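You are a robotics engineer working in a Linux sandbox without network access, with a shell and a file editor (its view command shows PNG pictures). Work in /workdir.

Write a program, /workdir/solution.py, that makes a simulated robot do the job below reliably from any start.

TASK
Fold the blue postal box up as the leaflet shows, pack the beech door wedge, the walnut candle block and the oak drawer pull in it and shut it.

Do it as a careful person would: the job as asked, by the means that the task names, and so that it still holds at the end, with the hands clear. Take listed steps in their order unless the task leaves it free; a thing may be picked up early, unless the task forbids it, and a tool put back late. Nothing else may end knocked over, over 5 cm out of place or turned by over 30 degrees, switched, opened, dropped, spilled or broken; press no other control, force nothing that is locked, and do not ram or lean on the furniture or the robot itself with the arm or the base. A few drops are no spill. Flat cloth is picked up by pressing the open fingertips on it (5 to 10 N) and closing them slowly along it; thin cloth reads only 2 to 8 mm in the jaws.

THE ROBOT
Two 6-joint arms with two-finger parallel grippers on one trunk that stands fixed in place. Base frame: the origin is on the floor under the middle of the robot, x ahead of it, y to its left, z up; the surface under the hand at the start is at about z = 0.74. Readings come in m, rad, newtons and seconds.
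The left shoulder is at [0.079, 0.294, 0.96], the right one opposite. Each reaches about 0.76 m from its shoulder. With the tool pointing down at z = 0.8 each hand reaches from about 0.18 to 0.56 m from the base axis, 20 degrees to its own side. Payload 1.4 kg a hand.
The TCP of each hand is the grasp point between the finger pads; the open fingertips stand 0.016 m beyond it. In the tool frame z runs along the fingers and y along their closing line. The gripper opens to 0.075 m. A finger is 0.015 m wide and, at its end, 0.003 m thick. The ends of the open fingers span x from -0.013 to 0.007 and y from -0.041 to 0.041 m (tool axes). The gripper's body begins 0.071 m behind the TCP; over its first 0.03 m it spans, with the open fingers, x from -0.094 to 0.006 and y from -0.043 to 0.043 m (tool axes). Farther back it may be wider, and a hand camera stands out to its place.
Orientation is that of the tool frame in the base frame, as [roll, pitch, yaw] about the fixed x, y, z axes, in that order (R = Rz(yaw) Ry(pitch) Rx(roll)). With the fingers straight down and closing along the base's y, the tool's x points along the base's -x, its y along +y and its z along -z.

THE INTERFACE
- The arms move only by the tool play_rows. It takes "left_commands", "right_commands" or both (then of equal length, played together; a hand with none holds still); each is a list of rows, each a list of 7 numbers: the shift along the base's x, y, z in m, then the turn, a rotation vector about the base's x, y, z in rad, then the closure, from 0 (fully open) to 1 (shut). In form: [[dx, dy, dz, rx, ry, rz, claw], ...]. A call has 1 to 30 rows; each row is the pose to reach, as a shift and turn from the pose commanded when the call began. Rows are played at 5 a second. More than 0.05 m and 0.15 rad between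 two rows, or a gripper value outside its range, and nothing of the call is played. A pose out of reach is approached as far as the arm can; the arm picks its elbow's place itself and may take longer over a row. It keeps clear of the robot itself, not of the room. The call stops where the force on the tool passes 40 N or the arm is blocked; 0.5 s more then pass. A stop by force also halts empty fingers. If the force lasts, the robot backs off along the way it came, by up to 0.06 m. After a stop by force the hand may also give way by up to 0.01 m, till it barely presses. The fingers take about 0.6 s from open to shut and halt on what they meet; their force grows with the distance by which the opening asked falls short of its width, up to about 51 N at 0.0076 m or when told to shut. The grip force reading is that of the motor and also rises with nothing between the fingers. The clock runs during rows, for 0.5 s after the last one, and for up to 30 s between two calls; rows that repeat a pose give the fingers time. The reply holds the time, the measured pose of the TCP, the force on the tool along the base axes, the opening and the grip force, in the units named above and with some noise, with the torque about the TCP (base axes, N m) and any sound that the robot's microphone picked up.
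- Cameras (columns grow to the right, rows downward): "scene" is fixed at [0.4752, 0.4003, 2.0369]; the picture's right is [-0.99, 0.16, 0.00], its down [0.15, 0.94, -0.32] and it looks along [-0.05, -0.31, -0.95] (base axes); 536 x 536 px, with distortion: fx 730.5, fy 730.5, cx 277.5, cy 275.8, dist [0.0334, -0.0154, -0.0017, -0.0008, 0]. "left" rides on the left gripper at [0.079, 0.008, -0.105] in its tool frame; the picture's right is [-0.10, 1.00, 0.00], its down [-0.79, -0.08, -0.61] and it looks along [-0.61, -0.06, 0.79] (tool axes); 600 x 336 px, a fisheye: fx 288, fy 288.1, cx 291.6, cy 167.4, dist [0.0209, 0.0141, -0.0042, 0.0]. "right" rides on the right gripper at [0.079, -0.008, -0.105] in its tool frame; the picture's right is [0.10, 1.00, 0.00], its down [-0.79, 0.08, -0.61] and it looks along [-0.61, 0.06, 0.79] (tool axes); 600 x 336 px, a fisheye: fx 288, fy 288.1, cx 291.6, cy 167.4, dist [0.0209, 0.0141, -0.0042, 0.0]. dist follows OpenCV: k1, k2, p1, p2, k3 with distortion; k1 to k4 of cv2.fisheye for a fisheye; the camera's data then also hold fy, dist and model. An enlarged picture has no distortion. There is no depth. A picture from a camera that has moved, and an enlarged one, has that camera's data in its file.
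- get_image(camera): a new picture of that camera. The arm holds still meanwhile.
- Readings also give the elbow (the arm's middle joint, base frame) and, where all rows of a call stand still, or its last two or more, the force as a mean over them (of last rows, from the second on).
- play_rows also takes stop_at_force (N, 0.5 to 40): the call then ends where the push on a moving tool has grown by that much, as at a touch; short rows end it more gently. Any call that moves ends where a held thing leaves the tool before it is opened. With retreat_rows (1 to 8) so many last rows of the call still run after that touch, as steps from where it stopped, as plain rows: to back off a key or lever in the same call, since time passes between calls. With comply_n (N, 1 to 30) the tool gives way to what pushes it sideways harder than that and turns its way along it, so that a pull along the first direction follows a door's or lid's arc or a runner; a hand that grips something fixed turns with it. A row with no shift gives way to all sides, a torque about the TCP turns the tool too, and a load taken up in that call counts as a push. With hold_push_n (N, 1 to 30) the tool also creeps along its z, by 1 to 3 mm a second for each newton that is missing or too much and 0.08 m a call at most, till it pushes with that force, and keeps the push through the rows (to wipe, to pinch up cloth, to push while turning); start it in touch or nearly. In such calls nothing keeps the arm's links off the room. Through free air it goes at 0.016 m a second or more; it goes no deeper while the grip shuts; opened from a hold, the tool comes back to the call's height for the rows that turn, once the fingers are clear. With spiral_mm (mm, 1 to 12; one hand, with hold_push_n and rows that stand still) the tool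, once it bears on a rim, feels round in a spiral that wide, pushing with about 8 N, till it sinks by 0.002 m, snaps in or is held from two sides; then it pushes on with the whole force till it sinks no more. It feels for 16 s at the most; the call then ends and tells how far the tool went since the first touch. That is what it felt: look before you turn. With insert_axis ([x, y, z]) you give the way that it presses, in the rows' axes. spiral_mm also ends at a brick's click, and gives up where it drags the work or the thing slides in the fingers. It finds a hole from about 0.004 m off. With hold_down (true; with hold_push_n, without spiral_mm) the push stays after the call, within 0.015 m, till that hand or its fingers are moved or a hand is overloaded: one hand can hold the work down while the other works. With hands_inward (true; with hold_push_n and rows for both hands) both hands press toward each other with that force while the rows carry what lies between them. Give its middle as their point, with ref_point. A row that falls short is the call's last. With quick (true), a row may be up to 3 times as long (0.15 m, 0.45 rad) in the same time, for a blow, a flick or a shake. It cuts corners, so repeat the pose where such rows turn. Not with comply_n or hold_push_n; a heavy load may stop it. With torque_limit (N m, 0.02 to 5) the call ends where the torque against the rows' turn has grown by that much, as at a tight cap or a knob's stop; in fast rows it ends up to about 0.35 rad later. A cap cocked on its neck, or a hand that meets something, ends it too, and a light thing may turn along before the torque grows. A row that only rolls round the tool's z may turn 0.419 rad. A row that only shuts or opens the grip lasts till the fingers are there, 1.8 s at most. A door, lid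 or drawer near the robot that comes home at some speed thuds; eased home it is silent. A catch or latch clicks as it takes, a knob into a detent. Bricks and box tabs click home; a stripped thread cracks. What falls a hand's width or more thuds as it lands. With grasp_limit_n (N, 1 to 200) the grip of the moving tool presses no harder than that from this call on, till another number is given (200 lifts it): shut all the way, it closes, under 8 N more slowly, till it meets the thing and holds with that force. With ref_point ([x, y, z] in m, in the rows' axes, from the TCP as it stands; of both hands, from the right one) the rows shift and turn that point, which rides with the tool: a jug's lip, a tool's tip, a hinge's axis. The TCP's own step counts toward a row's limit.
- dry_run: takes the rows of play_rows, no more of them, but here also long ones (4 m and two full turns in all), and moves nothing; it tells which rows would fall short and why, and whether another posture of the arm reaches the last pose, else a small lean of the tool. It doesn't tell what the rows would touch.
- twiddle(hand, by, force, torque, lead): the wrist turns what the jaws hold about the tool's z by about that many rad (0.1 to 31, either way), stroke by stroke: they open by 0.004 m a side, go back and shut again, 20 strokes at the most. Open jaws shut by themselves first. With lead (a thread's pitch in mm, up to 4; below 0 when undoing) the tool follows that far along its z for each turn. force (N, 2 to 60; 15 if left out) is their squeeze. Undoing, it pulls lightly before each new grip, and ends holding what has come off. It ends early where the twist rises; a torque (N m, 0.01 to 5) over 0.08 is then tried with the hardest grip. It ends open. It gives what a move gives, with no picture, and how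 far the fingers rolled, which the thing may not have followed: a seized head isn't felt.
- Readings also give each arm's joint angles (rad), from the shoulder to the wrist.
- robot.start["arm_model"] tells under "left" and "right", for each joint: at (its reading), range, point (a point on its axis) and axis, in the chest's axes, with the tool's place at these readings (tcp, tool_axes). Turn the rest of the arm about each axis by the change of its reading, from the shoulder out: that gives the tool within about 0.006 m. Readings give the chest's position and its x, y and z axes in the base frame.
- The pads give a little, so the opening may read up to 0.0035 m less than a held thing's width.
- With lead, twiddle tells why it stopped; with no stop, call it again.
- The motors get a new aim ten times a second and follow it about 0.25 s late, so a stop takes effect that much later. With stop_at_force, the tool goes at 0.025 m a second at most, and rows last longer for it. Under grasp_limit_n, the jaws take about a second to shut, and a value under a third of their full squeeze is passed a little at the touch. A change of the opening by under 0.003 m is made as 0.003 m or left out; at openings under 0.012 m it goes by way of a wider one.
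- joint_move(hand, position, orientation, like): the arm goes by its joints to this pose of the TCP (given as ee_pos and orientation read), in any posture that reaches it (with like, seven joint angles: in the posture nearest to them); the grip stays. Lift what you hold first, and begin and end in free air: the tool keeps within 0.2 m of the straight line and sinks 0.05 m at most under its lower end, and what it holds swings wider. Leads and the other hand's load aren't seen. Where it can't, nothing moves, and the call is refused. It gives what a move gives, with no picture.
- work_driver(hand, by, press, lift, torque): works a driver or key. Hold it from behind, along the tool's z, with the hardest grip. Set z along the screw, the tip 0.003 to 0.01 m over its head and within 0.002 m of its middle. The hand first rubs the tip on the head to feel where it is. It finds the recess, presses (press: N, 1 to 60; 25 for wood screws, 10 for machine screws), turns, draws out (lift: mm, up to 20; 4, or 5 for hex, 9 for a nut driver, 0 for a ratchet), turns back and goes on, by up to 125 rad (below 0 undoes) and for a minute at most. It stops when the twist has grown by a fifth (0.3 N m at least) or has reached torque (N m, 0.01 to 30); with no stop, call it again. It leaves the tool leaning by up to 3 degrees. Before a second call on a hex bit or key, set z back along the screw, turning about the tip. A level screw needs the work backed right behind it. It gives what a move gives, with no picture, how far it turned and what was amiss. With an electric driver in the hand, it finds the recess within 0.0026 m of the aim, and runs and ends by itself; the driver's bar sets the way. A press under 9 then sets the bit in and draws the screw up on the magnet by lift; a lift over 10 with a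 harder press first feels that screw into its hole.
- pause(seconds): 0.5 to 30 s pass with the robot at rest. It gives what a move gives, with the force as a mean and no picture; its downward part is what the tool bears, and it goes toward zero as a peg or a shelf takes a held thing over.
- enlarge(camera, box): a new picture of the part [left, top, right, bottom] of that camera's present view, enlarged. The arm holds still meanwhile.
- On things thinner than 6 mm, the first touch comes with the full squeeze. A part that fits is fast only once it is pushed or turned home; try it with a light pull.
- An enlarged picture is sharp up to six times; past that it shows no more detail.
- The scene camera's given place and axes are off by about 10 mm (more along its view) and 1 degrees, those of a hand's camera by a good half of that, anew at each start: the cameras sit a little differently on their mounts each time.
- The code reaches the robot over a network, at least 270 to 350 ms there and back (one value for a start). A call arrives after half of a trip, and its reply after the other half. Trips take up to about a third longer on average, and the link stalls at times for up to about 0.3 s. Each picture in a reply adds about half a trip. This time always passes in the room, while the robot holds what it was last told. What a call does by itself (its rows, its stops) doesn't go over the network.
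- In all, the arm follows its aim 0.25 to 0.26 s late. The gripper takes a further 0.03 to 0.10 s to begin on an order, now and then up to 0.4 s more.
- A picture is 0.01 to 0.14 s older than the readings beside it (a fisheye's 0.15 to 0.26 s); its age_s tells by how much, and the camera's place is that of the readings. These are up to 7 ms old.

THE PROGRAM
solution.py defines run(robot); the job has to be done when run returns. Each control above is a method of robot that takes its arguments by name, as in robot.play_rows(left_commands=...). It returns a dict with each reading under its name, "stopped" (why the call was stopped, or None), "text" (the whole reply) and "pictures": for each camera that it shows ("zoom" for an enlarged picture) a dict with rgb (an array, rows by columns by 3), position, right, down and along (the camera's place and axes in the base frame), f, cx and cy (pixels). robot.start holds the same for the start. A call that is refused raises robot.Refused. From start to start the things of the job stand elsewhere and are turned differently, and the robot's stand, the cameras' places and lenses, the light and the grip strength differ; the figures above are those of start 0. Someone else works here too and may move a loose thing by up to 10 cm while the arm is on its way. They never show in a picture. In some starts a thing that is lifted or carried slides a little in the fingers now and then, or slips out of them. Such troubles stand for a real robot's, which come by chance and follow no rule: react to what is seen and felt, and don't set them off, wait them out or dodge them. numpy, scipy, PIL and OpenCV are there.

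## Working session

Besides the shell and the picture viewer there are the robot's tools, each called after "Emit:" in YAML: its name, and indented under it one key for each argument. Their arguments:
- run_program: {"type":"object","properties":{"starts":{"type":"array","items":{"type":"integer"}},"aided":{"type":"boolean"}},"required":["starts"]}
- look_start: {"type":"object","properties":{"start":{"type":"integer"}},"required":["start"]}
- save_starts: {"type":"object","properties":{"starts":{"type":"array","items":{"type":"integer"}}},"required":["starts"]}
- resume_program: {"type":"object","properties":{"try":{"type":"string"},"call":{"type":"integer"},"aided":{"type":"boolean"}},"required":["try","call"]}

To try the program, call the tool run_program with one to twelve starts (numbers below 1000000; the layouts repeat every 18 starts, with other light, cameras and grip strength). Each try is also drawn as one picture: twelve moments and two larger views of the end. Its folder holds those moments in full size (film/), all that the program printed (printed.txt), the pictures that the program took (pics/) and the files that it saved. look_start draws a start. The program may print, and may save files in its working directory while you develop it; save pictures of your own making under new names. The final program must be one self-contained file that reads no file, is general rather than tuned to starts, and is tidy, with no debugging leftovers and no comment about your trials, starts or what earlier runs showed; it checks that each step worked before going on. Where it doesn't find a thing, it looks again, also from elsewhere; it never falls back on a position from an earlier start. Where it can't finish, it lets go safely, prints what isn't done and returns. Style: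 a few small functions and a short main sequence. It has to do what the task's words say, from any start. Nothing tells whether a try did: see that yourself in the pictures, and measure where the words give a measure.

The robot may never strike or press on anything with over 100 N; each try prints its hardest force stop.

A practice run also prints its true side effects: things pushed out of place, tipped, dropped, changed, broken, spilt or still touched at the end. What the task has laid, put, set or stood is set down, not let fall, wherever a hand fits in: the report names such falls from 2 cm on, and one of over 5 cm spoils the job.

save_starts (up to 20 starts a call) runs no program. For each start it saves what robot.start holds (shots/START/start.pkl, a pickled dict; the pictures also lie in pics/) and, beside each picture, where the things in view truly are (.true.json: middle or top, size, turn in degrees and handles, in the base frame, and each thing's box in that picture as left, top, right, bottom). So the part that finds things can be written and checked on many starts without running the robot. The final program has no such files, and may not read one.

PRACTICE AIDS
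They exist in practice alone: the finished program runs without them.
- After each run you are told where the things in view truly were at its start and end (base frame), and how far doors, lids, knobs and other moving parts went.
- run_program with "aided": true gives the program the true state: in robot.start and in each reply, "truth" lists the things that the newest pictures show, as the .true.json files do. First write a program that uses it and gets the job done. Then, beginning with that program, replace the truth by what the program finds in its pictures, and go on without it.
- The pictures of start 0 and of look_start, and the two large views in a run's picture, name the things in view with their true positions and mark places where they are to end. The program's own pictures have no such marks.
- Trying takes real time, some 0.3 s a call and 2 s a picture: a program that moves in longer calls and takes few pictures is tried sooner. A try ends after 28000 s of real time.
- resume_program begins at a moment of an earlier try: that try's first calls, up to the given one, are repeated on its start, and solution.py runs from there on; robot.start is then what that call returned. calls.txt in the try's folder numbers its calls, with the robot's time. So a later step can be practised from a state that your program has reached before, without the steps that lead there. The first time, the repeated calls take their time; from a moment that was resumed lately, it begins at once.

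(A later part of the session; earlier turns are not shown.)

Emit:
run_program:
  starts: [19,21,22,23,25,26,27,28,30,33,36,38]
  aided: true

```text
start 19: the program ran to its end; ended at 1267 s after 585 calls; force stops 0; side effects: none; picture: runs/076_start19/film.png
truly, at the start (base frame, m): blue postal box middle [0.38, -0.143, 0.741], turned 101.0 degrees; beech door wedge middle [0.633, 0.01, 0.754], turned -156.0 degrees; blue postal box inside top [0.378, -0.144, 0.743], turned 101.0 degrees; walnut candle block middle [0.5, 0.126, 0.754], turned -155.0 degrees; oak drawer pull middle [0.536, 0.276, 0.754], turned -110.0 degrees; blue postal box back wall middle [0.274, -0.163, 0.741], turned to -0.0 degrees (shut 90.0, open 0.0); blue postal box right back ear middle [0.255, -0.053, 0.741], turned to 0.0 degrees (shut 90.0, open 0.0); blue postal box left back ear middle [0.295, -0.273, 0.741], turned to 0.0 degrees (shut 90.0, open 0.0); blue postal box lid middle [0.174, -0.181, 0.741], turned to 0.0 degrees (shut 90.0, open 0.0); blue postal box right side middle [0.359, -0.033, 0.741], turned to 0.0 degrees (shut 90.0, open 0.0); blue postal box left side middle [0.4, -0.254, 0.741], turned to 0.0 degrees (shut 90.0, open 0.0); blue postal box right lid wing middle [0.152, -0.082, 0.741], turned to 0.0 degrees (shut 90.0, open 0.0); blue postal box right front ear middle [0.465, -0.013, 0.741], turned to -0.0 degrees (shut 90.0, open 0.0); blue postal box left lid wing middle [0.19, -0.282, 0.741], turned to 0.0 degrees (shut 90.0, open 0.0); blue postal box front wall middle [0.485, -0.124, 0.741], turned to -0.0 degrees (shut 90.0, open 0.0); blue postal box wall top middle [0.514, -0.118, 0.741], turned to -0.0 degrees (shut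 90.0, open 0.0)
truly, at the end (base frame, m): blue postal box middle [0.363, 0.021, 0.741], turned 178.0 degrees; blue postal box inside top [0.363, 0.019, 0.743], turned 178.0 degrees
truly, parts that move: blue postal box back wall turns from 90 (shut) to 0 (open) degrees: -0 at the start, -0.4 to 90.5 on the way, 87.7 at the end; blue postal box right back ear turns from 90 (shut) to 0 (open) degrees: 0 at the start, -7.5 to 157.4 on the way, 89.5 at the end; blue postal box left back ear turns from 90 (shut) to 0 (open) degrees: 0 at the start, -3 to 155.7 on the way, 89.5 at the end; blue postal box lid turns from 90 (shut) to 0 (open) degrees: 0 at the start, -0.2 to 94.8 on the way, 94.8 at the end; blue postal box right side turns from 90 (shut) to 0 (open) degrees: 0 at the start, 0 to 138.3 on the way, 89.7 at the end; blue postal box left side turns from 90 (shut) to 0 (open) degrees: 0 at the start, 0 to 136 on the way, 89.7 at the end; blue postal box right lid wing turns from 90 (shut) to 0 (open) degrees: 0 at the start, 0 to 157.5 on the way, 92 at the end; blue postal box right front ear turns from 90 (shut) to 0 (open) degrees: -0 at the start, -7.6 to 151.1 on the way, 89.6 at the end

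start 21: the program ran to its end; ended at 1034 s after 463 calls; force stops 0; side effects: none; picture: runs/076_start21/film.png
truly, at the start (base frame, m): blue postal box middle [0.441, -0.014, 0.741], turned 124.0 degrees; beech door wedge middle [0.748, 0.218, 0.754], turned 150.0 degrees; blue postal box inside top [0.44, -0.015, 0.743], turned 124.0 degrees; walnut candle block middle [0.643, 0.159, 0.754], turned 165.0 degrees; oak drawer pull middle [0.536, 0.213, 0.754], turned -47.0 degrees; blue postal box lid middle [0.268, -0.131, 0.741], turned to 0.0 degrees (shut 90.0, open 0.0); blue postal box right lid wing middle [0.208, -0.048, 0.741], turned to 0.0 degrees (shut 90.0, open 0.0); blue postal box back wall middle [0.352, -0.074, 0.741], turned to -0.0 degrees (shut 90.0, open 0.0); blue postal box right back ear middle [0.29, 0.019, 0.741], turned to 0.0 degrees (shut 90.0, open 0.0); blue postal box lid flap middle [0.187, -0.185, 0.741], turned to 0.0 degrees (shut 90.0, open 0.0); blue postal box right side middle [0.378, 0.079, 0.741], turned to 0.0 degrees (shut 90.0, open 0.0); blue postal box right front ear middle [0.468, 0.139, 0.741], turned to -0.0 degrees (shut 90.0, open 0.0); blue postal box left lid wing middle [0.322, -0.217, 0.741], turned to 0.0 degrees (shut 90.0, open 0.0); blue postal box left back ear middle [0.415, -0.167, 0.741], turned to 0.0 degrees (shut 90.0, open 0.0); blue postal box left side middle [0.504, -0.107, 0.741], turned to 0.0 degrees (shut 90.0, open 0.0); blue postal box front wall middle [0.53, 0.046, 0.741], turned to -0.0 degrees (shut 90.0, open 0.0)
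truly, at the end (base frame, m): blue postal box middle [0.397, -0.027, 0.742], turned -178.0 degrees; beech door wedge middle [0.748, 0.218, 0.754], turned 150.0 degrees; blue postal box inside top [0.397, -0.029, 0.743], turned -178.0 degrees; walnut candle block middle [0.643, 0.159, 0.754], turned 165.0 degrees; oak drawer pull middle [0.536, 0.213, 0.754], turned -47.0 degrees; blue postal box back wall middle [0.402, -0.134, 0.741], turned to -0.0 degrees (shut 90.0, open 0.0); blue postal box inner wall middle [0.392, 0.1, 0.783], turned to 50.8 degrees (shut 90.0, open 0.0); blue postal box right back ear middle [0.332, -0.109, 0.775], turned to 89.0 degrees (shut 90.0, open 0.0); blue postal box left back ear middle [0.469, -0.105, 0.775], turned to 84.3 degrees (shut 90.0, open 0.0); blue postal box left front ear middle [0.461, 0.056, 0.775], turned to 85.9 degrees (shut 90.0, open 0.0); blue postal box right front ear middle [0.326, 0.047, 0.775], turned to 92.8 degrees (shut 90.0, open 0.0); blue postal box front wall middle [0.393, 0.079, 0.748], turned to 13.8 degrees (shut 90.0, open 0.0); blue postal box wall top middle [0.391, 0.106, 0.757], turned to 42.1 degrees (shut 90.0, open 0.0); blue postal box lid middle [0.406, -0.236, 0.741], turned to 0.0 degrees (shut 90.0, open 0.0); blue postal box left side middle [0.492, -0.023, 0.766], turned to 70.8 degrees (shut 90.0, open 0.0); blue postal box right lid wing middle [0.305, -0.244, 0.742], turned to 0.2 degrees (shut 90.0, open 0.0)
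truly, parts that move: blue postal box lid turns from 90 (shut) to 0 (open) degrees: 0 at the start, -0.2 to 0.3 on the way, 0 at the end; blue postal box right lid wing turns from 90 (shut) to 0 (open) degrees: 0 at the start, 0 to 0.2 on the way, 0.2 at the end; blue postal box back wall turns from 90 (shut) to 0 (open) degrees: -0 at the start, -0.4 to 5.2 on the way, -0 at the end; blue postal box right back ear turns from 90 (shut) to 0 (open) degrees: 0 at the start, -4.5 to 157.2 on the way, 89 at the end; blue postal box lid flap turns from 90 (shut) to 0 (open) degrees: 0 at the start, 0 to 0.2 on the way, 0.1 at the end; blue postal box right side turns from 90 (shut) to 0 (open) degrees: 0 at the start, 0 to 136.8 on the way, 70.5 at the end; blue postal box right front ear turns from 90 (shut) to 0 (open) degrees: -0 at the start, -4.6 to 158 on the way, 92.8 at the end; blue postal box left lid wing turns from 90 (shut) to 0 (open) degrees: 0 at the start, 0 to 0.2 on the way, 0.2 at the end

start 22: the program ran to its end; ended at 1029 s after 468 calls; force stops 0; side effects: none; picture: runs/076_start22/film.png
truly, at the start (base frame, m): blue postal box middle [0.365, 0.216, 0.741], turned -168.0 degrees; beech door wedge middle [0.561, 0.518, 0.754], turned -9.0 degrees; blue postal box inside top [0.365, 0.215, 0.743], turned -168.0 degrees; walnut candle block middle [0.432, 0.48, 0.754], turned -143.0 degrees; oak drawer pull middle [0.32, 0.482, 0.754], turned -32.0 degrees; blue postal box right lid wing middle [0.311, -0.013, 0.741], turned to 0.0 degrees (shut 90.0, open 0.0); blue postal box right back ear middle [0.278, 0.088, 0.741], turned to 0.0 degrees (shut 90.0, open 0.0); blue postal box lid middle [0.41, 0.012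, 0.741], turned to 0.0 degrees (shut 90.0, open 0.0); blue postal box back wall middle [0.388, 0.112, 0.741], turned to -0.0 degrees (shut 90.0, open 0.0); blue postal box right side middle [0.255, 0.193, 0.741], turned to -0.0 degrees (shut 90.0, open 0.0); blue postal box lid flap middle [0.43, -0.083, 0.741], turned to 0.0 degrees (shut 90.0, open 0.0); blue postal box inner wall middle [0.33, 0.377, 0.741], turned to -0.0 degrees (shut 90.0, open 0.0); blue postal box left lid wing middle [0.51, 0.031, 0.741], turned to 0.0 degrees (shut 90.0, open 0.0); blue postal box right front ear middle [0.233, 0.298, 0.741], turned to -0.0 degrees (shut 90.0, open 0.0); blue postal box left back ear middle [0.497, 0.136, 0.741], turned to 0.0 degrees (shut 90.0, open 0.0); blue postal box wall top middle [0.336, 0.349, 0.741], turned to -0.0 degrees (shut 90.0, open 0.0)
truly, at the end (base frame, m): blue postal box middle [0.402, 0.02, 0.742], turned -176.0 degrees; beech door wedge middle [0.561, 0.518, 0.754], turned -9.0 degrees; blue postal box inside top [0.402, 0.018, 0.743], turned -176.0 degrees; walnut candle block middle [0.432, 0.48, 0.754], turned -143.0 degrees; oak drawer pull middle [0.32, 0.482, 0.754], turned -32.0 degrees; blue postal box inner wall middle [0.395, 0.122, 0.812], turned to 6.9 degrees (shut 90.0, open 0.0); blue postal box wall top middle [0.394, 0.131, 0.785], turned to 51.4 degrees (shut 90.0, open 0.0); blue postal box back wall middle [0.409, -0.087, 0.742], turned to -0.0 degrees (shut 90.0, open 0.0); blue postal box front wall middle [0.395, 0.117, 0.762], turned to 52.4 degrees (shut 90.0, open 0.0); blue postal box right back ear middle [0.343, -0.062, 0.773], turned to 91.8 degrees (shut 90.0, open 0.0); blue postal box left back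 ear middle [0.468, -0.053, 0.771], turned to 91.8 degrees (shut 90.0, open 0.0); blue postal box left front ear middle [0.457, 0.101, 0.771], turned to 92.0 degrees (shut 90.0, open 0.0); blue postal box right front ear middle [0.333, 0.092, 0.773], turned to 93.7 degrees (shut 90.0, open 0.0); blue postal box lid middle [0.416, -0.189, 0.741], turned to 0.0 degrees (shut 90.0, open 0.0); blue postal box left side middle [0.491, 0.026, 0.767], turned to 82.4 degrees (shut 90.0, open 0.0); blue postal box right side middle [0.31, 0.013, 0.767], turned to 77.2 degrees (shut 90.0, open 0.0)
truly, parts that move: blue postal box right lid wing turns from 90 (shut) to 0 (open) degrees: 0 at the start, 0 to 0.2 on the way, 0.2 at the end; blue postal box right back ear turns from 90 (shut) to 0 (open) degrees: 0 at the start, -0.2 to 156.5 on the way, 91.8 at the end; blue postal box lid turns from 90 (shut) to 0 (open) degrees: 0 at the start, -0.5 to 0.2 on the way, 0 at the end; blue postal box back wall turns from 90 (shut) to 0 (open) degrees: -0 at the start, -0.9 to 4.1 on the way, -0 at the end; blue postal box right side turns from 90 (shut) to 0 (open) degrees: -0 at the start, -0 to 129.7 on the way, 77.2 at the end; blue postal box lid flap turns from 90 (shut) to 0 (open) degrees: 0 at the start, 0 to 0 on the way, -0 at the end; blue postal box inner wall turns from 90 (shut) to 0 (open) degrees: -0 at the start, -0.1 to 17.8 on the way, 6.9 at the end; blue postal box left lid wing turns from 90 (shut) to 0 (open) degrees: 0 at the start, 0 to 0.3 on the way, 0.3 at the end

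start 23: the program ran to its end; ended at 1146 s after 544 calls; force stops 1, the hardest at 40 N; side effects: none; picture: runs/076_start23/film.png
truly, at the start (base frame, m): blue postal box middle [0.333, 0.192, 0.741], turned 178.0 degrees; beech door wedge middle [0.523, 0.565, 0.754], turned 56.0 degrees; blue postal box inside top [0.333, 0.191, 0.743], turned 178.0 degrees; walnut candle block middle [0.455, 0.423, 0.754], turned -74.0 degrees; oak drawer pull middle [0.282, 0.48, 0.754], turned -125.0 degrees; blue postal box right lid wing middle [0.226, -0.017, 0.741], turned to 0.0 degrees (shut 90.0, open 0.0); blue postal box lid middle [0.327, -0.017, 0.741], turned to 0.0 degrees (shut 90.0, open 0.0); blue postal box back wall middle [0.33, 0.085, 0.741], turned to -0.0 degrees (shut 90.0, open 0.0); blue postal box right back ear middle [0.218, 0.089, 0.741], turned to 0.0 degrees (shut 90.0, open 0.0); blue postal box lid flap middle [0.325, -0.114, 0.741], turned to 0.0 degrees (shut 90.0, open 0.0); blue postal box left lid wing middle [0.429, -0.023, 0.741], turned to 0.0 degrees (shut 90.0, open 0.0); blue postal box left back ear middle [0.442, 0.082, 0.741], turned to 0.0 degrees (shut 90.0, open 0.0); blue postal box right side middle [0.221, 0.196, 0.741], turned to -0.0 degrees (shut 90.0, open 0.0); blue postal box left side middle [0.446, 0.189, 0.741], turned to 0.0 degrees (shut 90.0, open 0.0); blue postal box inner wall middle [0.338, 0.357, 0.741], turned to -0.0 degrees (shut 90.0, open 0.0); blue postal box front wall middle [0.336, 0.3, 0.741], turned to -0.0 degrees (shut 90.0, open 0.0)
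truly, at the end (base frame, m): blue postal box middle [0.402, 0.029, 0.741], turned 179.0 degrees
truly, parts that move: blue postal box right lid wing turns from 90 (shut) to 0 (open) degrees: 0 at the start, 0 to 159.5 on the way, 92.3 at the end; blue postal box lid turns from 90 (shut) to 0 (open) degrees: 0 at the start, -1 to 94.8 on the way, 94.8 at the end; blue postal box back wall turns from 90 (shut) to 0 (open) degrees: -0 at the start, -0.8 to 90.5 on the way, 87.7 at the end; blue postal box right back ear turns from 90 (shut) to 0 (open) degrees: 0 at the start, -5.3 to 156.9 on the way, 89.5 at the end; blue postal box lid flap turns from 90 (shut) to 0 (open) degrees: 0 at the start, 0 to 112.2 on the way, 85 at the end; blue postal box left lid wing turns from 90 (shut) to 0 (open) degrees: 0 at the start, 0 to 164.1 on the way, 94.7 at the end; blue postal box left back ear turns from 90 (shut) to 0 (open) degrees: 0 at the start, -9.8 to 152.9 on the way, 89.5 at the end; blue postal box right side turns from 90 (shut) to 0 (open) degrees: -0 at the start, -0 to 137.2 on the way, 89.7 at the end

start 25: the program ran to its end; ended at 1143 s after 510 calls; force stops 0; side effects: none; picture: runs/076_start25/film.png
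truly, at the start (base frame, m): blue postal box middle [0.405, -0.182, 0.741], turned 156.0 degrees; beech door wedge middle [0.664, -0.032, 0.754], turned -19.0 degrees; blue postal box inside top [0.404, -0.184, 0.743], turned 156.0 degrees; walnut candle block middle [0.533, 0.073, 0.754], turned -71.0 degrees; oak drawer pull middle [0.362, 0.104, 0.754], turned -23.0 degrees; blue postal box right side middle [0.303, -0.136, 0.741], turned to -0.0 degrees (shut 90.0, open 0.0); blue postal box back wall middle [0.361, -0.28, 0.741], turned to -0.0 degrees (shut 90.0, open 0.0); blue postal box right back ear middle [0.259, -0.234, 0.741], turned to 0.0 degrees (shut 90.0, open 0.0); blue postal box front wall middle [0.449, -0.085, 0.741], turned to -0.0 degrees (shut 90.0, open 0.0); blue postal box right front ear middle [0.347, -0.038, 0.741], turned to -0.0 degrees (shut 90.0, open 0.0); blue postal box lid middle [0.319, -0.373, 0.741], turned to -0.0 degrees (shut 90.0, open 0.0); blue postal box left side middle [0.507, -0.229, 0.741], turned to -0.0 degrees (shut 90.0, open 0.0); blue postal box right lid wing middle [0.225, -0.334, 0.741], turned to 0.0 degrees (shut 90.0, open 0.0); blue postal box left back ear middle [0.463, -0.326, 0.741], turned to 0.0 degrees (shut 90.0, open 0.0); blue postal box wall top middle [0.461, -0.058, 0.741], turned to -0.0 degrees (shut 90.0, open 0.0); blue postal box inner wall middle [0.473, -0.032, 0.741], turned to -0.0 degrees (shut 90.0, open 0.0)
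truly, at the end (base frame, m): blue postal box middle [0.407, -0.052, 0.741], turned 168.0 degrees
truly, parts that move: blue postal box right side turns from 90 (shut) to 0 (open) degrees: -0 at the start, -0 to 137.4 on the way, 90 at the end; blue postal box back wall turns from 90 (shut) to 0 (open) degrees: -0 at the start, -0.9 to 90.5 on the way, 87.7 at the end; blue postal box right back ear turns from 90 (shut) to 0 (open) degrees: 0 at the start, -5.8 to 157.1 on the way, 89.5 at the end; blue postal box front wall turns from 90 (shut) to 0 (open) degrees: -0 at the start, -2.6 to 91.5 on the way, 89.5 at the end; blue postal box right front ear turns from 90 (shut) to 0 (open) degrees: -0 at the start, -5.8 to 157.6 on the way, 89.6 at the end; blue postal box lid turns from 90 (shut) to 0 (open) degrees: -0 at the start, -0.2 to 94.8 on the way, 94.8 at the end; blue postal box left side turns from 90 (shut) to 0 (open) degrees: -0 at the start, -0 to 136.5 on the way, 89.7 at the end; blue postal box right lid wing turns from 90 (shut) to 0 (open) degrees: 0 at the start, 0 to 155.4 on the way, 92 at the end

start 26: the program ran to its end; ended at 1272 s after 589 calls; force stops 0; side effects: none; picture: runs/076_start26/film.png
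truly, at the start (base frame, m): blue postal box middle [0.375, -0.195, 0.741], turned 119.0 degrees; beech door wedge middle [0.622, -0.089, 0.754], turned -160.0 degrees; blue postal box inside top [0.374, -0.195, 0.743], turned 119.0 degrees; walnut candle block middle [0.384, 0.106, 0.754], turned -102.0 degrees; oak drawer pull middle [0.486, 0.163, 0.754], turned 137.0 degrees; blue postal box back wall middle [0.281, -0.246, 0.741], turned to -0.0 degrees (shut 90.0, open 0.0); blue postal box left back ear middle [0.336, -0.344, 0.741], turned to 0.0 degrees (shut 90.0, open 0.0); blue postal box left side middle [0.429, -0.293, 0.741], turned to 0.0 degrees (shut 90.0, open 0.0); blue postal box right back ear middle [0.227, -0.148, 0.741], turned to 0.0 degrees (shut 90.0, open 0.0); blue postal box right side middle [0.321, -0.096, 0.741], turned to 0.0 degrees (shut 90.0, open 0.0); blue postal box lid middle [0.192, -0.296, 0.741], turned to 0.0 degrees (shut 90.0, open 0.0); blue postal box front wall middle [0.469, -0.143, 0.741], turned to -0.0 degrees (shut 90.0, open 0.0); blue postal box left lid wing middle [0.238, -0.386, 0.741], turned to 0.0 degrees (shut 90.0, open 0.0); blue postal box right lid wing middle [0.14, -0.208, 0.741], turned to 0.0 degrees (shut 90.0, open 0.0); blue postal box wall top middle [0.494, -0.129, 0.741], turned to -0.0 degrees (shut 90.0, open 0.0); blue postal box left front ear middle [0.523, -0.241, 0.741], turned to -0.0 degrees (shut 90.0, open 0.0)
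truly, at the end (base frame, m): blue postal box middle [0.417, -0.06, 0.741], turned 172.0 degrees; blue postal box inside top [0.417, -0.062, 0.743], turned 172.0 degrees; blue postal box right back ear middle [0.348, -0.129, 0.767], turned to 89.5 degrees (shut 90.0, open 0.0); blue postal box back wall middle [0.405, -0.142, 0.767], turned to 87.7 degrees (shut 90.0, open 0.0)
truly, parts that move: blue postal box back wall turns from 90 (shut) to 0 (open) degrees: -0 at the start, -0.7 to 90.5 on the way, 87.7 at the end; blue postal box left back ear turns from 90 (shut) to 0 (open) degrees: 0 at the start, -6 to 157.5 on the way, 89.6 at the end; blue postal box left side turns from 90 (shut) to 0 (open) degrees: 0 at the start, 0 to 137.5 on the way, 89.7 at the end; blue postal box right back ear turns from 90 (shut) to 0 (open) degrees: 0 at the start, -0.5 to 155 on the way, 89.5 at the end; blue postal box right side turns from 90 (shut) to 0 (open) degrees: 0 at the start, 0 to 134.5 on the way, 89.8 at the end; blue postal box lid turns from 90 (shut) to 0 (open) degrees: 0 at the start, -0.2 to 94.8 on the way, 94.8 at the end; blue postal box front wall turns from 90 (shut) to 0 (open) degrees: -0 at the start, -0.8 to 91.8 on the way, 89.5 at the end; blue postal box left lid wing turns from 90 (shut) to 0 (open) degrees: 0 at the start, 0 to 159.7 on the way, 94.6 at the end

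start 27: the program ran to its end; ended at 1444 s after 667 calls; force stops 0; side effects: none; picture: runs/076_start27/film.png
truly, at the start (base frame, m): blue postal box middle [0.363, -0.183, 0.741], turned -146.0 degrees; beech door wedge middle [0.443, 0.173, 0.754], turned 166.0 degrees; blue postal box inside top [0.364, -0.185, 0.743], turned -146.0 degrees; walnut candle block middle [0.563, -0.005, 0.754], turned -55.0 degrees; oak drawer pull middle [0.343, 0.07, 0.754], turned -169.0 degrees; blue postal box right side middle [0.271, -0.247, 0.741], turned to -0.0 degrees (shut 90.0, open 0.0); blue postal box right back ear middle [0.331, -0.335, 0.741], turned to 0.0 degrees (shut 90.0, open 0.0); blue postal box back wall middle [0.424, -0.272, 0.741], turned to -0.0 degrees (shut 90.0, open 0.0); blue postal box left front ear middle [0.395, -0.031, 0.741], turned to -0.0 degrees (shut 90.0, open 0.0); blue postal box inner wall middle [0.27, -0.047, 0.741], turned to -0.0 degrees (shut 90.0, open 0.0); blue postal box right front ear middle [0.21, -0.158, 0.741], turned to -0.0 degrees (shut 90.0, open 0.0); blue postal box front wall middle [0.303, -0.095, 0.741], turned to -0.0 degrees (shut 90.0, open 0.0); blue postal box wall top middle [0.286, -0.071, 0.741], turned to -0.0 degrees (shut 90.0, open 0.0); blue postal box left side middle [0.456, -0.12, 0.741], turned to 0.0 degrees (shut 90.0, open 0.0); blue postal box left back ear middle [0.516, -0.208, 0.741], turned to 0.0 degrees (shut 90.0, open 0.0); blue postal box right lid wing middle [0.4, -0.416, 0.741], turned to 0.0 degrees (shut 90.0, open 0.0)
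truly, at the end (base frame, m): blue postal box middle [0.335, -0.158, 0.741], turned -165.0 degrees; blue postal box inside top [0.335, -0.16, 0.743], turned -165.0 degrees; blue postal box right back ear middle [0.3, -0.249, 0.767], turned to 89.6 degrees (shut 90.0, open 0.0); blue postal box back wall middle [0.357, -0.238, 0.767], turned to 87.7 degrees (shut 90.0, open 0.0); blue postal box right lid wing middle [0.256, -0.184, 0.769], turned to 88.0 degrees (shut 90.0, open 0.0); blue postal box right side middle [0.251, -0.181, 0.767], turned to 89.7 degrees (shut 90.0, open 0.0); blue postal box left back ear middle [0.412, -0.219, 0.767], turned to 89.5 degrees (shut 90.0, open 0.0); blue postal box lid middle [0.337, -0.165, 0.789], turned to 94.8 degrees (shut 90.0, open 0.0); blue postal box left lid wing middle [0.415, -0.141, 0.769], turned to 92.5 degrees (shut 90.0, open 0.0); blue postal box left side middle [0.419, -0.135, 0.767], turned to 89.7 degrees (shut 90.0, open 0.0); blue postal box right front ear middle [0.259, -0.098, 0.767], turned to 89.6 degrees (shut 90.0, open 0.0); blue postal box wall top middle [0.314, -0.082, 0.793], turned to 80.3 degrees (shut 90.0, open 0.0)
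truly, parts that move: blue postal box right side turns from 90 (shut) to 0 (open) degrees: -0 at the start, -0 to 137.1 on the way, 89.7 at the end; blue postal box right back ear turns from 90 (shut) to 0 (open) degrees: 0 at the start, -5.2 to 156.4 on the way, 89.6 at the end; blue postal box back wall turns from 90 (shut) to 0 (open) degrees: -0 at the start, -10.5 to 90.5 on the way, 87.7 at the end; blue postal box left front ear turns from 90 (shut) to 0 (open) degrees: -0 at the start, -7.3 to 151 on the way, 89.6 at the end; blue postal box inner wall turns from 90 (shut) to 0 (open) degrees: -0 at the start, -1.8 to 110.9 on the way, 98.8 at the end; blue postal box right front ear turns from 90 (shut) to 0 (open) degrees: -0 at the start, -5.2 to 157 on the way, 89.6 at the end; blue postal box front wall turns from 90 (shut) to 0 (open) degrees: -0 at the start, -0.1 to 99.2 on the way, 89.5 at the end; blue postal box wall top turns from 90 (shut) to 0 (open) degrees: -0 at the start, -0.2 to 97.1 on the way, 80.3 at the end

start 28: the program ran to its end; ended at 1388 s after 601 calls; force stops 1, the hardest at 40 N; side effects: none; picture: runs/076_start28/film.png
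truly, at the start (base frame, m): blue postal box middle [0.39, -0.125, 0.741], turned 150.0 degrees; beech door wedge middle [0.502, 0.155, 0.754], turned 41.0 degrees; blue postal box inside top [0.389, -0.126, 0.743], turned 150.0 degrees; walnut candle block middle [0.701, 0.004, 0.754], turned 159.0 degrees; oak drawer pull middle [0.554, 0.083, 0.754], turned -35.0 degrees; blue postal box back wall middle [0.336, -0.218, 0.741], turned to -0.0 degrees (shut 90.0, open 0.0); blue postal box right side middle [0.293, -0.069, 0.741], turned to 0.0 degrees (shut 90.0, open 0.0); blue postal box right back ear middle [0.24, -0.161, 0.741], turned to 0.0 degrees (shut 90.0, open 0.0); blue postal box left side middle [0.487, -0.181, 0.741], turned to 0.0 degrees (shut 90.0, open 0.0); blue postal box left back ear middle [0.434, -0.273, 0.741], turned to 0.0 degrees (shut 90.0, open 0.0); blue postal box front wall middle [0.443, -0.032, 0.741], turned to -0.0 degrees (shut 90.0, open 0.0); blue postal box lid middle [0.286, -0.306, 0.741], turned to 0.0 degrees (shut 90.0, open 0.0); blue postal box wall top middle [0.458, -0.007, 0.741], turned to -0.0 degrees (shut 90.0, open 0.0); blue postal box right front ear middle [0.346, 0.024, 0.741], turned to -0.0 degrees (shut 90.0, open 0.0); blue postal box right lid wing middle [0.196, -0.258, 0.741], turned to 0.0 degrees (shut 90.0, open 0.0); blue postal box left front ear middle [0.541, -0.087, 0.741], turned to -0.0 degrees (shut 90.0, open 0.0)
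truly, at the end (base frame, m): blue postal box middle [0.382, -0.059, 0.741], turned 175.0 degrees; blue postal box inside top [0.382, -0.061, 0.743], turned 175.0 degrees; blue postal box right back ear middle [0.317, -0.132, 0.767], turned to 89.5 degrees (shut 90.0, open 0.0); blue postal box back wall middle [0.375, -0.142, 0.767], turned to 87.7 degrees (shut 90.0, open 0.0); box leaflet middle [0.65, -0.372, 0.873], turned -150.0 degrees; blue postal box left back ear middle [0.433, -0.143, 0.767], turned to 89.5 degrees (shut 90.0, open 0.0)
truly, parts that move: blue postal box back wall turns from 90 (shut) to 0 (open) degrees: -0 at the start, -1.3 to 90.5 on the way, 87.7 at the end; blue postal box right side turns from 90 (shut) to 0 (open) degrees: 0 at the start, 0 to 135.8 on the way, 89.7 at the end; blue postal box right back ear turns from 90 (shut) to 0 (open) degrees: 0 at the start, -2.8 to 155.4 on the way, 89.5 at the end; blue postal box left side turns from 90 (shut) to 0 (open) degrees: 0 at the start, 0 to 137.6 on the way, 89.7 at the end; blue postal box left back ear turns from 90 (shut) to 0 (open) degrees: 0 at the start, -6.2 to 143 on the way, 89.5 at the end; blue postal box front wall turns from 90 (shut) to 0 (open) degrees: -0 at the start, -0.1 to 92.9 on the way, 89.5 at the end; blue postal box lid turns from 90 (shut) to 0 (open) degrees: 0 at the start, -0.3 to 94.8 on the way, 94.8 at the end; blue postal box wall top turns from 90 (shut) to 0 (open) degrees: -0 at the start, -0.1 to 96.5 on the way, 83.8 at the end

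start 30: the program ran to its end; ended at 905 s after 424 calls; force stops 1, the hardest at 40 N; side effects: none; picture: runs/076_start30/film.png
truly, at the start (base frame, m): blue postal box middle [0.518, -0.247, 0.741], turned 163.0 degrees; beech door wedge middle [0.759, -0.153, 0.754], turned 9.0 degrees; blue postal box inside top [0.518, -0.249, 0.743], turned 163.0 degrees; walnut candle block middle [0.694, -0.04, 0.754], turned -117.0 degrees; oak drawer pull middle [0.542, 0.056, 0.754], turned -92.0 degrees; blue postal box right side middle [0.411, -0.214, 0.741], turned to 0.0 degrees (shut 90.0, open 0.0); blue postal box right back ear middle [0.379, -0.316, 0.741], turned to 0.0 degrees (shut 90.0, open 0.0); blue postal box right front ear middle [0.443, -0.111, 0.741], turned to -0.0 degrees (shut 90.0, open 0.0); blue postal box back wall middle [0.486, -0.35, 0.741], turned to -0.0 degrees (shut 90.0, open 0.0); blue postal box right lid wing middle [0.358, -0.42, 0.741], turned to 0.0 degrees (shut 90.0, open 0.0); blue postal box front wall middle [0.55, -0.145, 0.741], turned to -0.0 degrees (shut 90.0, open 0.0); blue postal box wall top middle [0.559, -0.117, 0.741], turned to -0.0 degrees (shut 90.0, open 0.0); blue postal box lid middle [0.456, -0.447, 0.741], turned to 0.0 degrees (shut 90.0, open 0.0); blue postal box inner wall middle [0.567, -0.09, 0.741], turned to -0.0 degrees (shut 90.0, open 0.0); blue postal box left side middle [0.625, -0.281, 0.741], turned to 0.0 degrees (shut 90.0, open 0.0); blue postal box left back ear middle [0.593, -0.383, 0.741], turned to 0.0 degrees (shut 90.0, open 0.0)
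truly, at the end (base frame, m): blue postal box middle [0.415, -0.156, 0.741], turned -173.0 degrees; beech door wedge middle [0.759, -0.153, 0.754], turned 9.0 degrees; blue postal box inside top [0.415, -0.158, 0.743], turned -173.0 degrees; walnut candle block middle [0.694, -0.04, 0.754], turned -117.0 degrees; oak drawer pull middle [0.542, 0.056, 0.754], turned -92.0 degrees; blue postal box inner wall middle [0.403, -0.061, 0.803], turned to 75.7 degrees (shut 90.0, open 0.0); blue postal box wall top middle [0.4, -0.043, 0.785], turned to 14.4 degrees (shut 90.0, open 0.0); blue postal box back wall middle [0.429, -0.263, 0.741], turned to -0.0 degrees (shut 90.0, open 0.0); blue postal box front wall middle [0.402, -0.06, 0.762], turned to 52.3 degrees (shut 90.0, open 0.0); blue postal box right back ear middle [0.364, -0.242, 0.771], turned to 89.2 degrees (shut 90.0, open 0.0); blue postal box right front ear middle [0.344, -0.086, 0.771], turned to 89.4 degrees (shut 90.0, open 0.0); blue postal box left back ear middle [0.486, -0.225, 0.77], turned to 92.3 degrees (shut 90.0, open 0.0); blue postal box left front ear middle [0.465, -0.07, 0.771], turned to 89.4 degrees (shut 90.0, open 0.0); blue postal box lid middle [0.442, -0.364, 0.741], turned to 0.0 degrees (shut 90.0, open 0.0); blue postal box right side middle [0.325, -0.168, 0.767], turned to 81.5 degrees (shut 90.0, open 0.0); blue postal box left side middle [0.504, -0.144, 0.767], turned to 82.7 degrees (shut 90.0, open 0.0)
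truly, parts that move: blue postal box right side turns from 90 (shut) to 0 (open) degrees: 0 at the start, 0 to 136.6 on the way, 81.5 at the end; blue postal box right back ear turns from 90 (shut) to 0 (open) degrees: 0 at the start, -4.1 to 157.4 on the way, 89.2 at the end; blue postal box right front ear turns from 90 (shut) to 0 (open) degrees: -0 at the start, -4.2 to 157.9 on the way, 89.4 at the end; blue postal box back wall turns from 90 (shut) to 0 (open) degrees: -0 at the start, -0.3 to 2 on the way, -0 at the end; blue postal box right lid wing turns from 90 (shut) to 0 (open) degrees: 0 at the start, 0 to 0.3 on the way, 0.2 at the end; blue postal box front wall turns from 90 (shut) to 0 (open) degrees: -0 at the start, -1 to 91.1 on the way, 52.3 at the end; blue postal box wall top turns from 90 (shut) to 0 (open) degrees: -0 at the start, -3.6 to 91.2 on the way, 14.4 at the end; blue postal box lid turns from 90 (shut) to 0 (open) degrees: 0 at the start, -0.3 to 0.2 on the way, 0 at the end

start 33: the program ran to its end; ended at 1135 s after 505 calls; force stops 0; side effects: none; picture: runs/076_start33/film.png
truly, at the start (base frame, m): blue postal box middle [0.393, -0.14, 0.741], turned 162.0 degrees; beech door wedge middle [0.681, -0.042, 0.754], turned -94.0 degrees; blue postal box inside top [0.392, -0.141, 0.743], turned 162.0 degrees; walnut candle block middle [0.602, 0.124, 0.754], turned -161.0 degrees; oak drawer pull middle [0.5, 0.129, 0.754], turned 30.0 degrees; blue postal box back wall middle [0.359, -0.242, 0.741], turned to -0.0 degrees (shut 90.0, open 0.0); blue postal box right back ear middle [0.253, -0.206, 0.741], turned to 0.0 degrees (shut 90.0, open 0.0); blue postal box right side middle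 [0.286, -0.105, 0.741], turned to 0.0 degrees (shut 90.0, open 0.0); blue postal box left back ear middle [0.466, -0.276, 0.741], turned to 0.0 degrees (shut 90.0, open 0.0); blue postal box left side middle [0.499, -0.175, 0.741], turned to 0.0 degrees (shut 90.0, open 0.0); blue postal box lid middle [0.328, -0.339, 0.741], turned to 0.0 degrees (shut 90.0, open 0.0); blue postal box front wall middle [0.426, -0.038, 0.741], turned to -0.0 degrees (shut 90.0, open 0.0); blue postal box right lid wing middle [0.23, -0.31, 0.741], turned to 0.0 degrees (shut 90.0, open 0.0); blue postal box right front ear middle [0.32, -0.003, 0.741], turned to -0.0 degrees (shut 90.0, open 0.0); blue postal box wall top middle [0.435, -0.01, 0.741], turned to -0.0 degrees (shut 90.0, open 0.0); blue postal box left lid wing middle [0.423, -0.373, 0.741], turned to 0.0 degrees (shut 90.0, open 0.0)
truly, at the end (base frame, m): blue postal box middle [0.441, -0.008, 0.741], turned 171.0 degrees; blue postal box inside top [0.44, -0.009, 0.743], turned 171.0 degrees; box leaflet middle [0.668, -0.375, 0.873], turned -139.0 degrees
truly, parts that move: blue postal box back wall turns from 90 (shut) to 0 (open) degrees: -0 at the start, -0.8 to 90.6 on the way, 87.7 at the end; blue postal box right back ear turns from 90 (shut) to 0 (open) degrees: 0 at the start, -8.6 to 157.4 on the way, 89.5 at the end; blue postal box right side turns from 90 (shut) to 0 (open) degrees: 0 at the start, 0 to 138.8 on the way, 90.1 at the end; blue postal box left back ear turns from 90 (shut) to 0 (open) degrees: 0 at the start, -3.6 to 157.5 on the way, 89.6 at the end; blue postal box left side turns from 90 (shut) to 0 (open) degrees: 0 at the start, 0 to 136.3 on the way, 89.7 at the end;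 blue postal box lid turns from 90 (shut) to 0 (open) degrees: 0 at the start, -0.3 to 94.8 on the way, 94.8 at the end; blue postal box front wall turns from 90 (shut) to 0 (open) degrees: -0 at the start, -0.7 to 91 on the way, 89.5 at the end; blue postal box right lid wing turns from 90 (shut) to 0 (open) degrees: 0 at the start, 0 to 157.9 on the way, 93.3 at the end

start 36: the program ran to its end; ended at 1269 s after 574 calls; force stops 1, the hardest at 40 N; side effects: none; picture: runs/076_start36/film.png
truly, at the start (base frame, m): blue postal box middle [0.325, -0.053, 0.741], turned 152.0 degrees; beech door wedge middle [0.636, 0.159, 0.754], turned 133.0 degrees; blue postal box inside top [0.324, -0.055, 0.743], turned 152.0 degrees; walnut candle block middle [0.519, 0.24, 0.754], turned -7.0 degrees; oak drawer pull middle [0.597, -0.02, 0.754], turned 164.0 degrees; blue postal box back wall middle [0.275, -0.148, 0.741], turned to -0.0 degrees (shut 90.0, open 0.0); blue postal box left side middle [0.424, -0.105, 0.741], turned to 0.0 degrees (shut 90.0, open 0.0); blue postal box left back ear middle [0.375, -0.2, 0.741], turned to 0.0 degrees (shut 90.0, open 0.0); blue postal box right side middle [0.226, -0.001, 0.741], turned to -0.0 degrees (shut 90.0, open 0.0); blue postal box front wall middle [0.375, 0.042, 0.741], turned to -0.0 degrees (shut 90.0, open 0.0); blue postal box right back ear middle [0.176, -0.096, 0.741], turned to 0.0 degrees (shut 90.0, open 0.0); blue postal box right front ear middle [0.275, 0.094, 0.741], turned to -0.0 degrees (shut 90.0, open 0.0); blue postal box left front ear middle [0.474, -0.01, 0.741], turned to -0.0 degrees (shut 90.0, open 0.0); blue postal box wall top middle [0.388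, 0.067, 0.741], turned to -0.0 degrees (shut 90.0, open 0.0); blue postal box lid middle [0.228, -0.239, 0.741], turned to 0.0 degrees (shut 90.0, open 0.0); blue postal box inner wall middle [0.401, 0.093, 0.741], turned to -0.0 degrees (shut 90.0, open 0.0)
truly, at the end (base frame, m): blue postal box middle [0.43, 0.035, 0.741], turned -174.0 degrees; blue postal box inside top [0.43, 0.033, 0.743], turned -174.0 degrees; box leaflet middle [0.636, -0.313, 0.873], turned -141.0 degrees; blue postal box wall top middle [0.422, 0.113, 0.793], turned to 80.4 degrees (shut 90.0, open 0.0)
truly, parts that move: blue postal box back wall turns from 90 (shut) to 0 (open) degrees: -0 at the start, -0.5 to 90.6 on the way, 87.7 at the end; blue postal box left side turns from 90 (shut) to 0 (open) degrees: 0 at the start, 0 to 135.1 on the way, 89.7 at the end; blue postal box left back ear turns from 90 (shut) to 0 (open) degrees: 0 at the start, -1.6 to 157.7 on the way, 89.6 at the end; blue postal box right side turns from 90 (shut) to 0 (open) degrees: -0 at the start, -0 to 137.9 on the way, 89.9 at the end; blue postal box front wall turns from 90 (shut) to 0 (open) degrees: -0 at the start, -0.5 to 92.5 on the way, 89.5 at the end; blue postal box right back ear turns from 90 (shut) to 0 (open) degrees: 0 at the start, -6.9 to 157.6 on the way, 89.5 at the end; blue postal box right front ear turns from 90 (shut) to 0 (open) degrees: -0 at the start, -6.9 to 157.1 on the way, 89.6 at the end; blue postal box left front ear turns from 90 (shut) to 0 (open) degrees: -0 at the start, -1.6 to 155.9 on the way, 89.6 at the end

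start 38: the program ran to its end; ended at 1193 s after 539 calls; force stops 0; side effects: post box on the floor; door wedge was dropped, not set down; picture: runs/076_start38/film.png
truly, at the start (base frame, m): blue postal box middle [0.459, -0.03, 0.741], turned 140.0 degrees; beech door wedge middle [0.726, -0.023, 0.754], turned -10.0 degrees; blue postal box inside top [0.458, -0.031, 0.743], turned 140.0 degrees; walnut candle block middle [0.742, 0.121, 0.754], turned -53.0 degrees; oak drawer pull middle [0.644, 0.191, 0.754], turned -111.0 degrees; blue postal box right back ear middle [0.304, -0.038, 0.741], turned to 0.0 degrees (shut 90.0, open 0.0); blue postal box back wall middle [0.389, -0.111, 0.741], turned to -0.0 degrees (shut 90.0, open 0.0); blue postal box right lid wing middle [0.244, -0.126, 0.741], turned to 0.0 degrees (shut 90.0, open 0.0); blue postal box lid middle [0.323, -0.189, 0.741], turned to 0.0 degrees (shut 90.0, open 0.0); blue postal box right side middle [0.373, 0.043, 0.741], turned to 0.0 degrees (shut 90.0, open 0.0); blue postal box right front ear middle [0.443, 0.125, 0.741], turned to -0.0 degrees (shut 90.0, open 0.0); blue postal box lid flap middle [0.26, -0.263, 0.741], turned to 0.0 degrees (shut 90.0, open 0.0); blue postal box left lid wing middle [0.398, -0.257, 0.741], turned to 0.0 degrees (shut 90.0, open 0.0); blue postal box left back ear middle [0.475, -0.183, 0.741], turned to 0.0 degrees (shut 90.0, open 0.0); blue postal box left side middle [0.544, -0.102, 0.741], turned to 0.0 degrees (shut 90.0, open 0.0); blue postal box front wall middle [0.528, 0.052, 0.741], turned to -0.0 degrees (shut 90.0, open 0.0)
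truly, at the end (base frame, m): blue postal box middle [0.398, 0.079, 0.001], turned -136.0 degrees; beech door wedge middle [0.335, 0.097, 0.017], turned -137.0 degrees; blue postal box inside top [0.399, 0.078, 0.003], turned -136.0 degrees; walnut candle block middle [0.742, 0.121, 0.754], turned -53.0 degrees; oak drawer pull middle [0.384, 0.144, 0.033], turned -134.0 degrees
truly, parts that move: blue postal box right back ear turns from 90 (shut) to 0 (open) degrees: 0 at the start, -8.4 to 155.9 on the way, 90.3 at the end; blue postal box back wall turns from 90 (shut) to 0 (open) degrees: -0 at the start, -1 to 90.5 on the way, 9.6 at the end; blue postal box right lid wing turns from 90 (shut) to 0 (open) degrees: 0 at the start, 0 to 156.3 on the way, 92.3 at the end; blue postal box lid turns from 90 (shut) to 0 (open) degrees: 0 at the start, -8.4 to 11.5 on the way, -8.4 at the end; blue postal box right side turns from 90 (shut) to 0 (open) degrees: 0 at the start, 0 to 138.7 on the way, 89.8 at the end; blue postal box right front ear turns from 90 (shut) to 0 (open) degrees: -0 at the start, -8.4 to 157.3 on the way, 89.6 at the end; blue postal box lid flap turns from 90 (shut) to 0 (open) degrees: 0 at the start, 0 to 98 on the way, 31.9 at the end; blue postal box left lid wing turns from 90 (shut) to 0 (open) degrees: 0 at the start, 0 to 164.3 on the way, 82.3 at the end
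```

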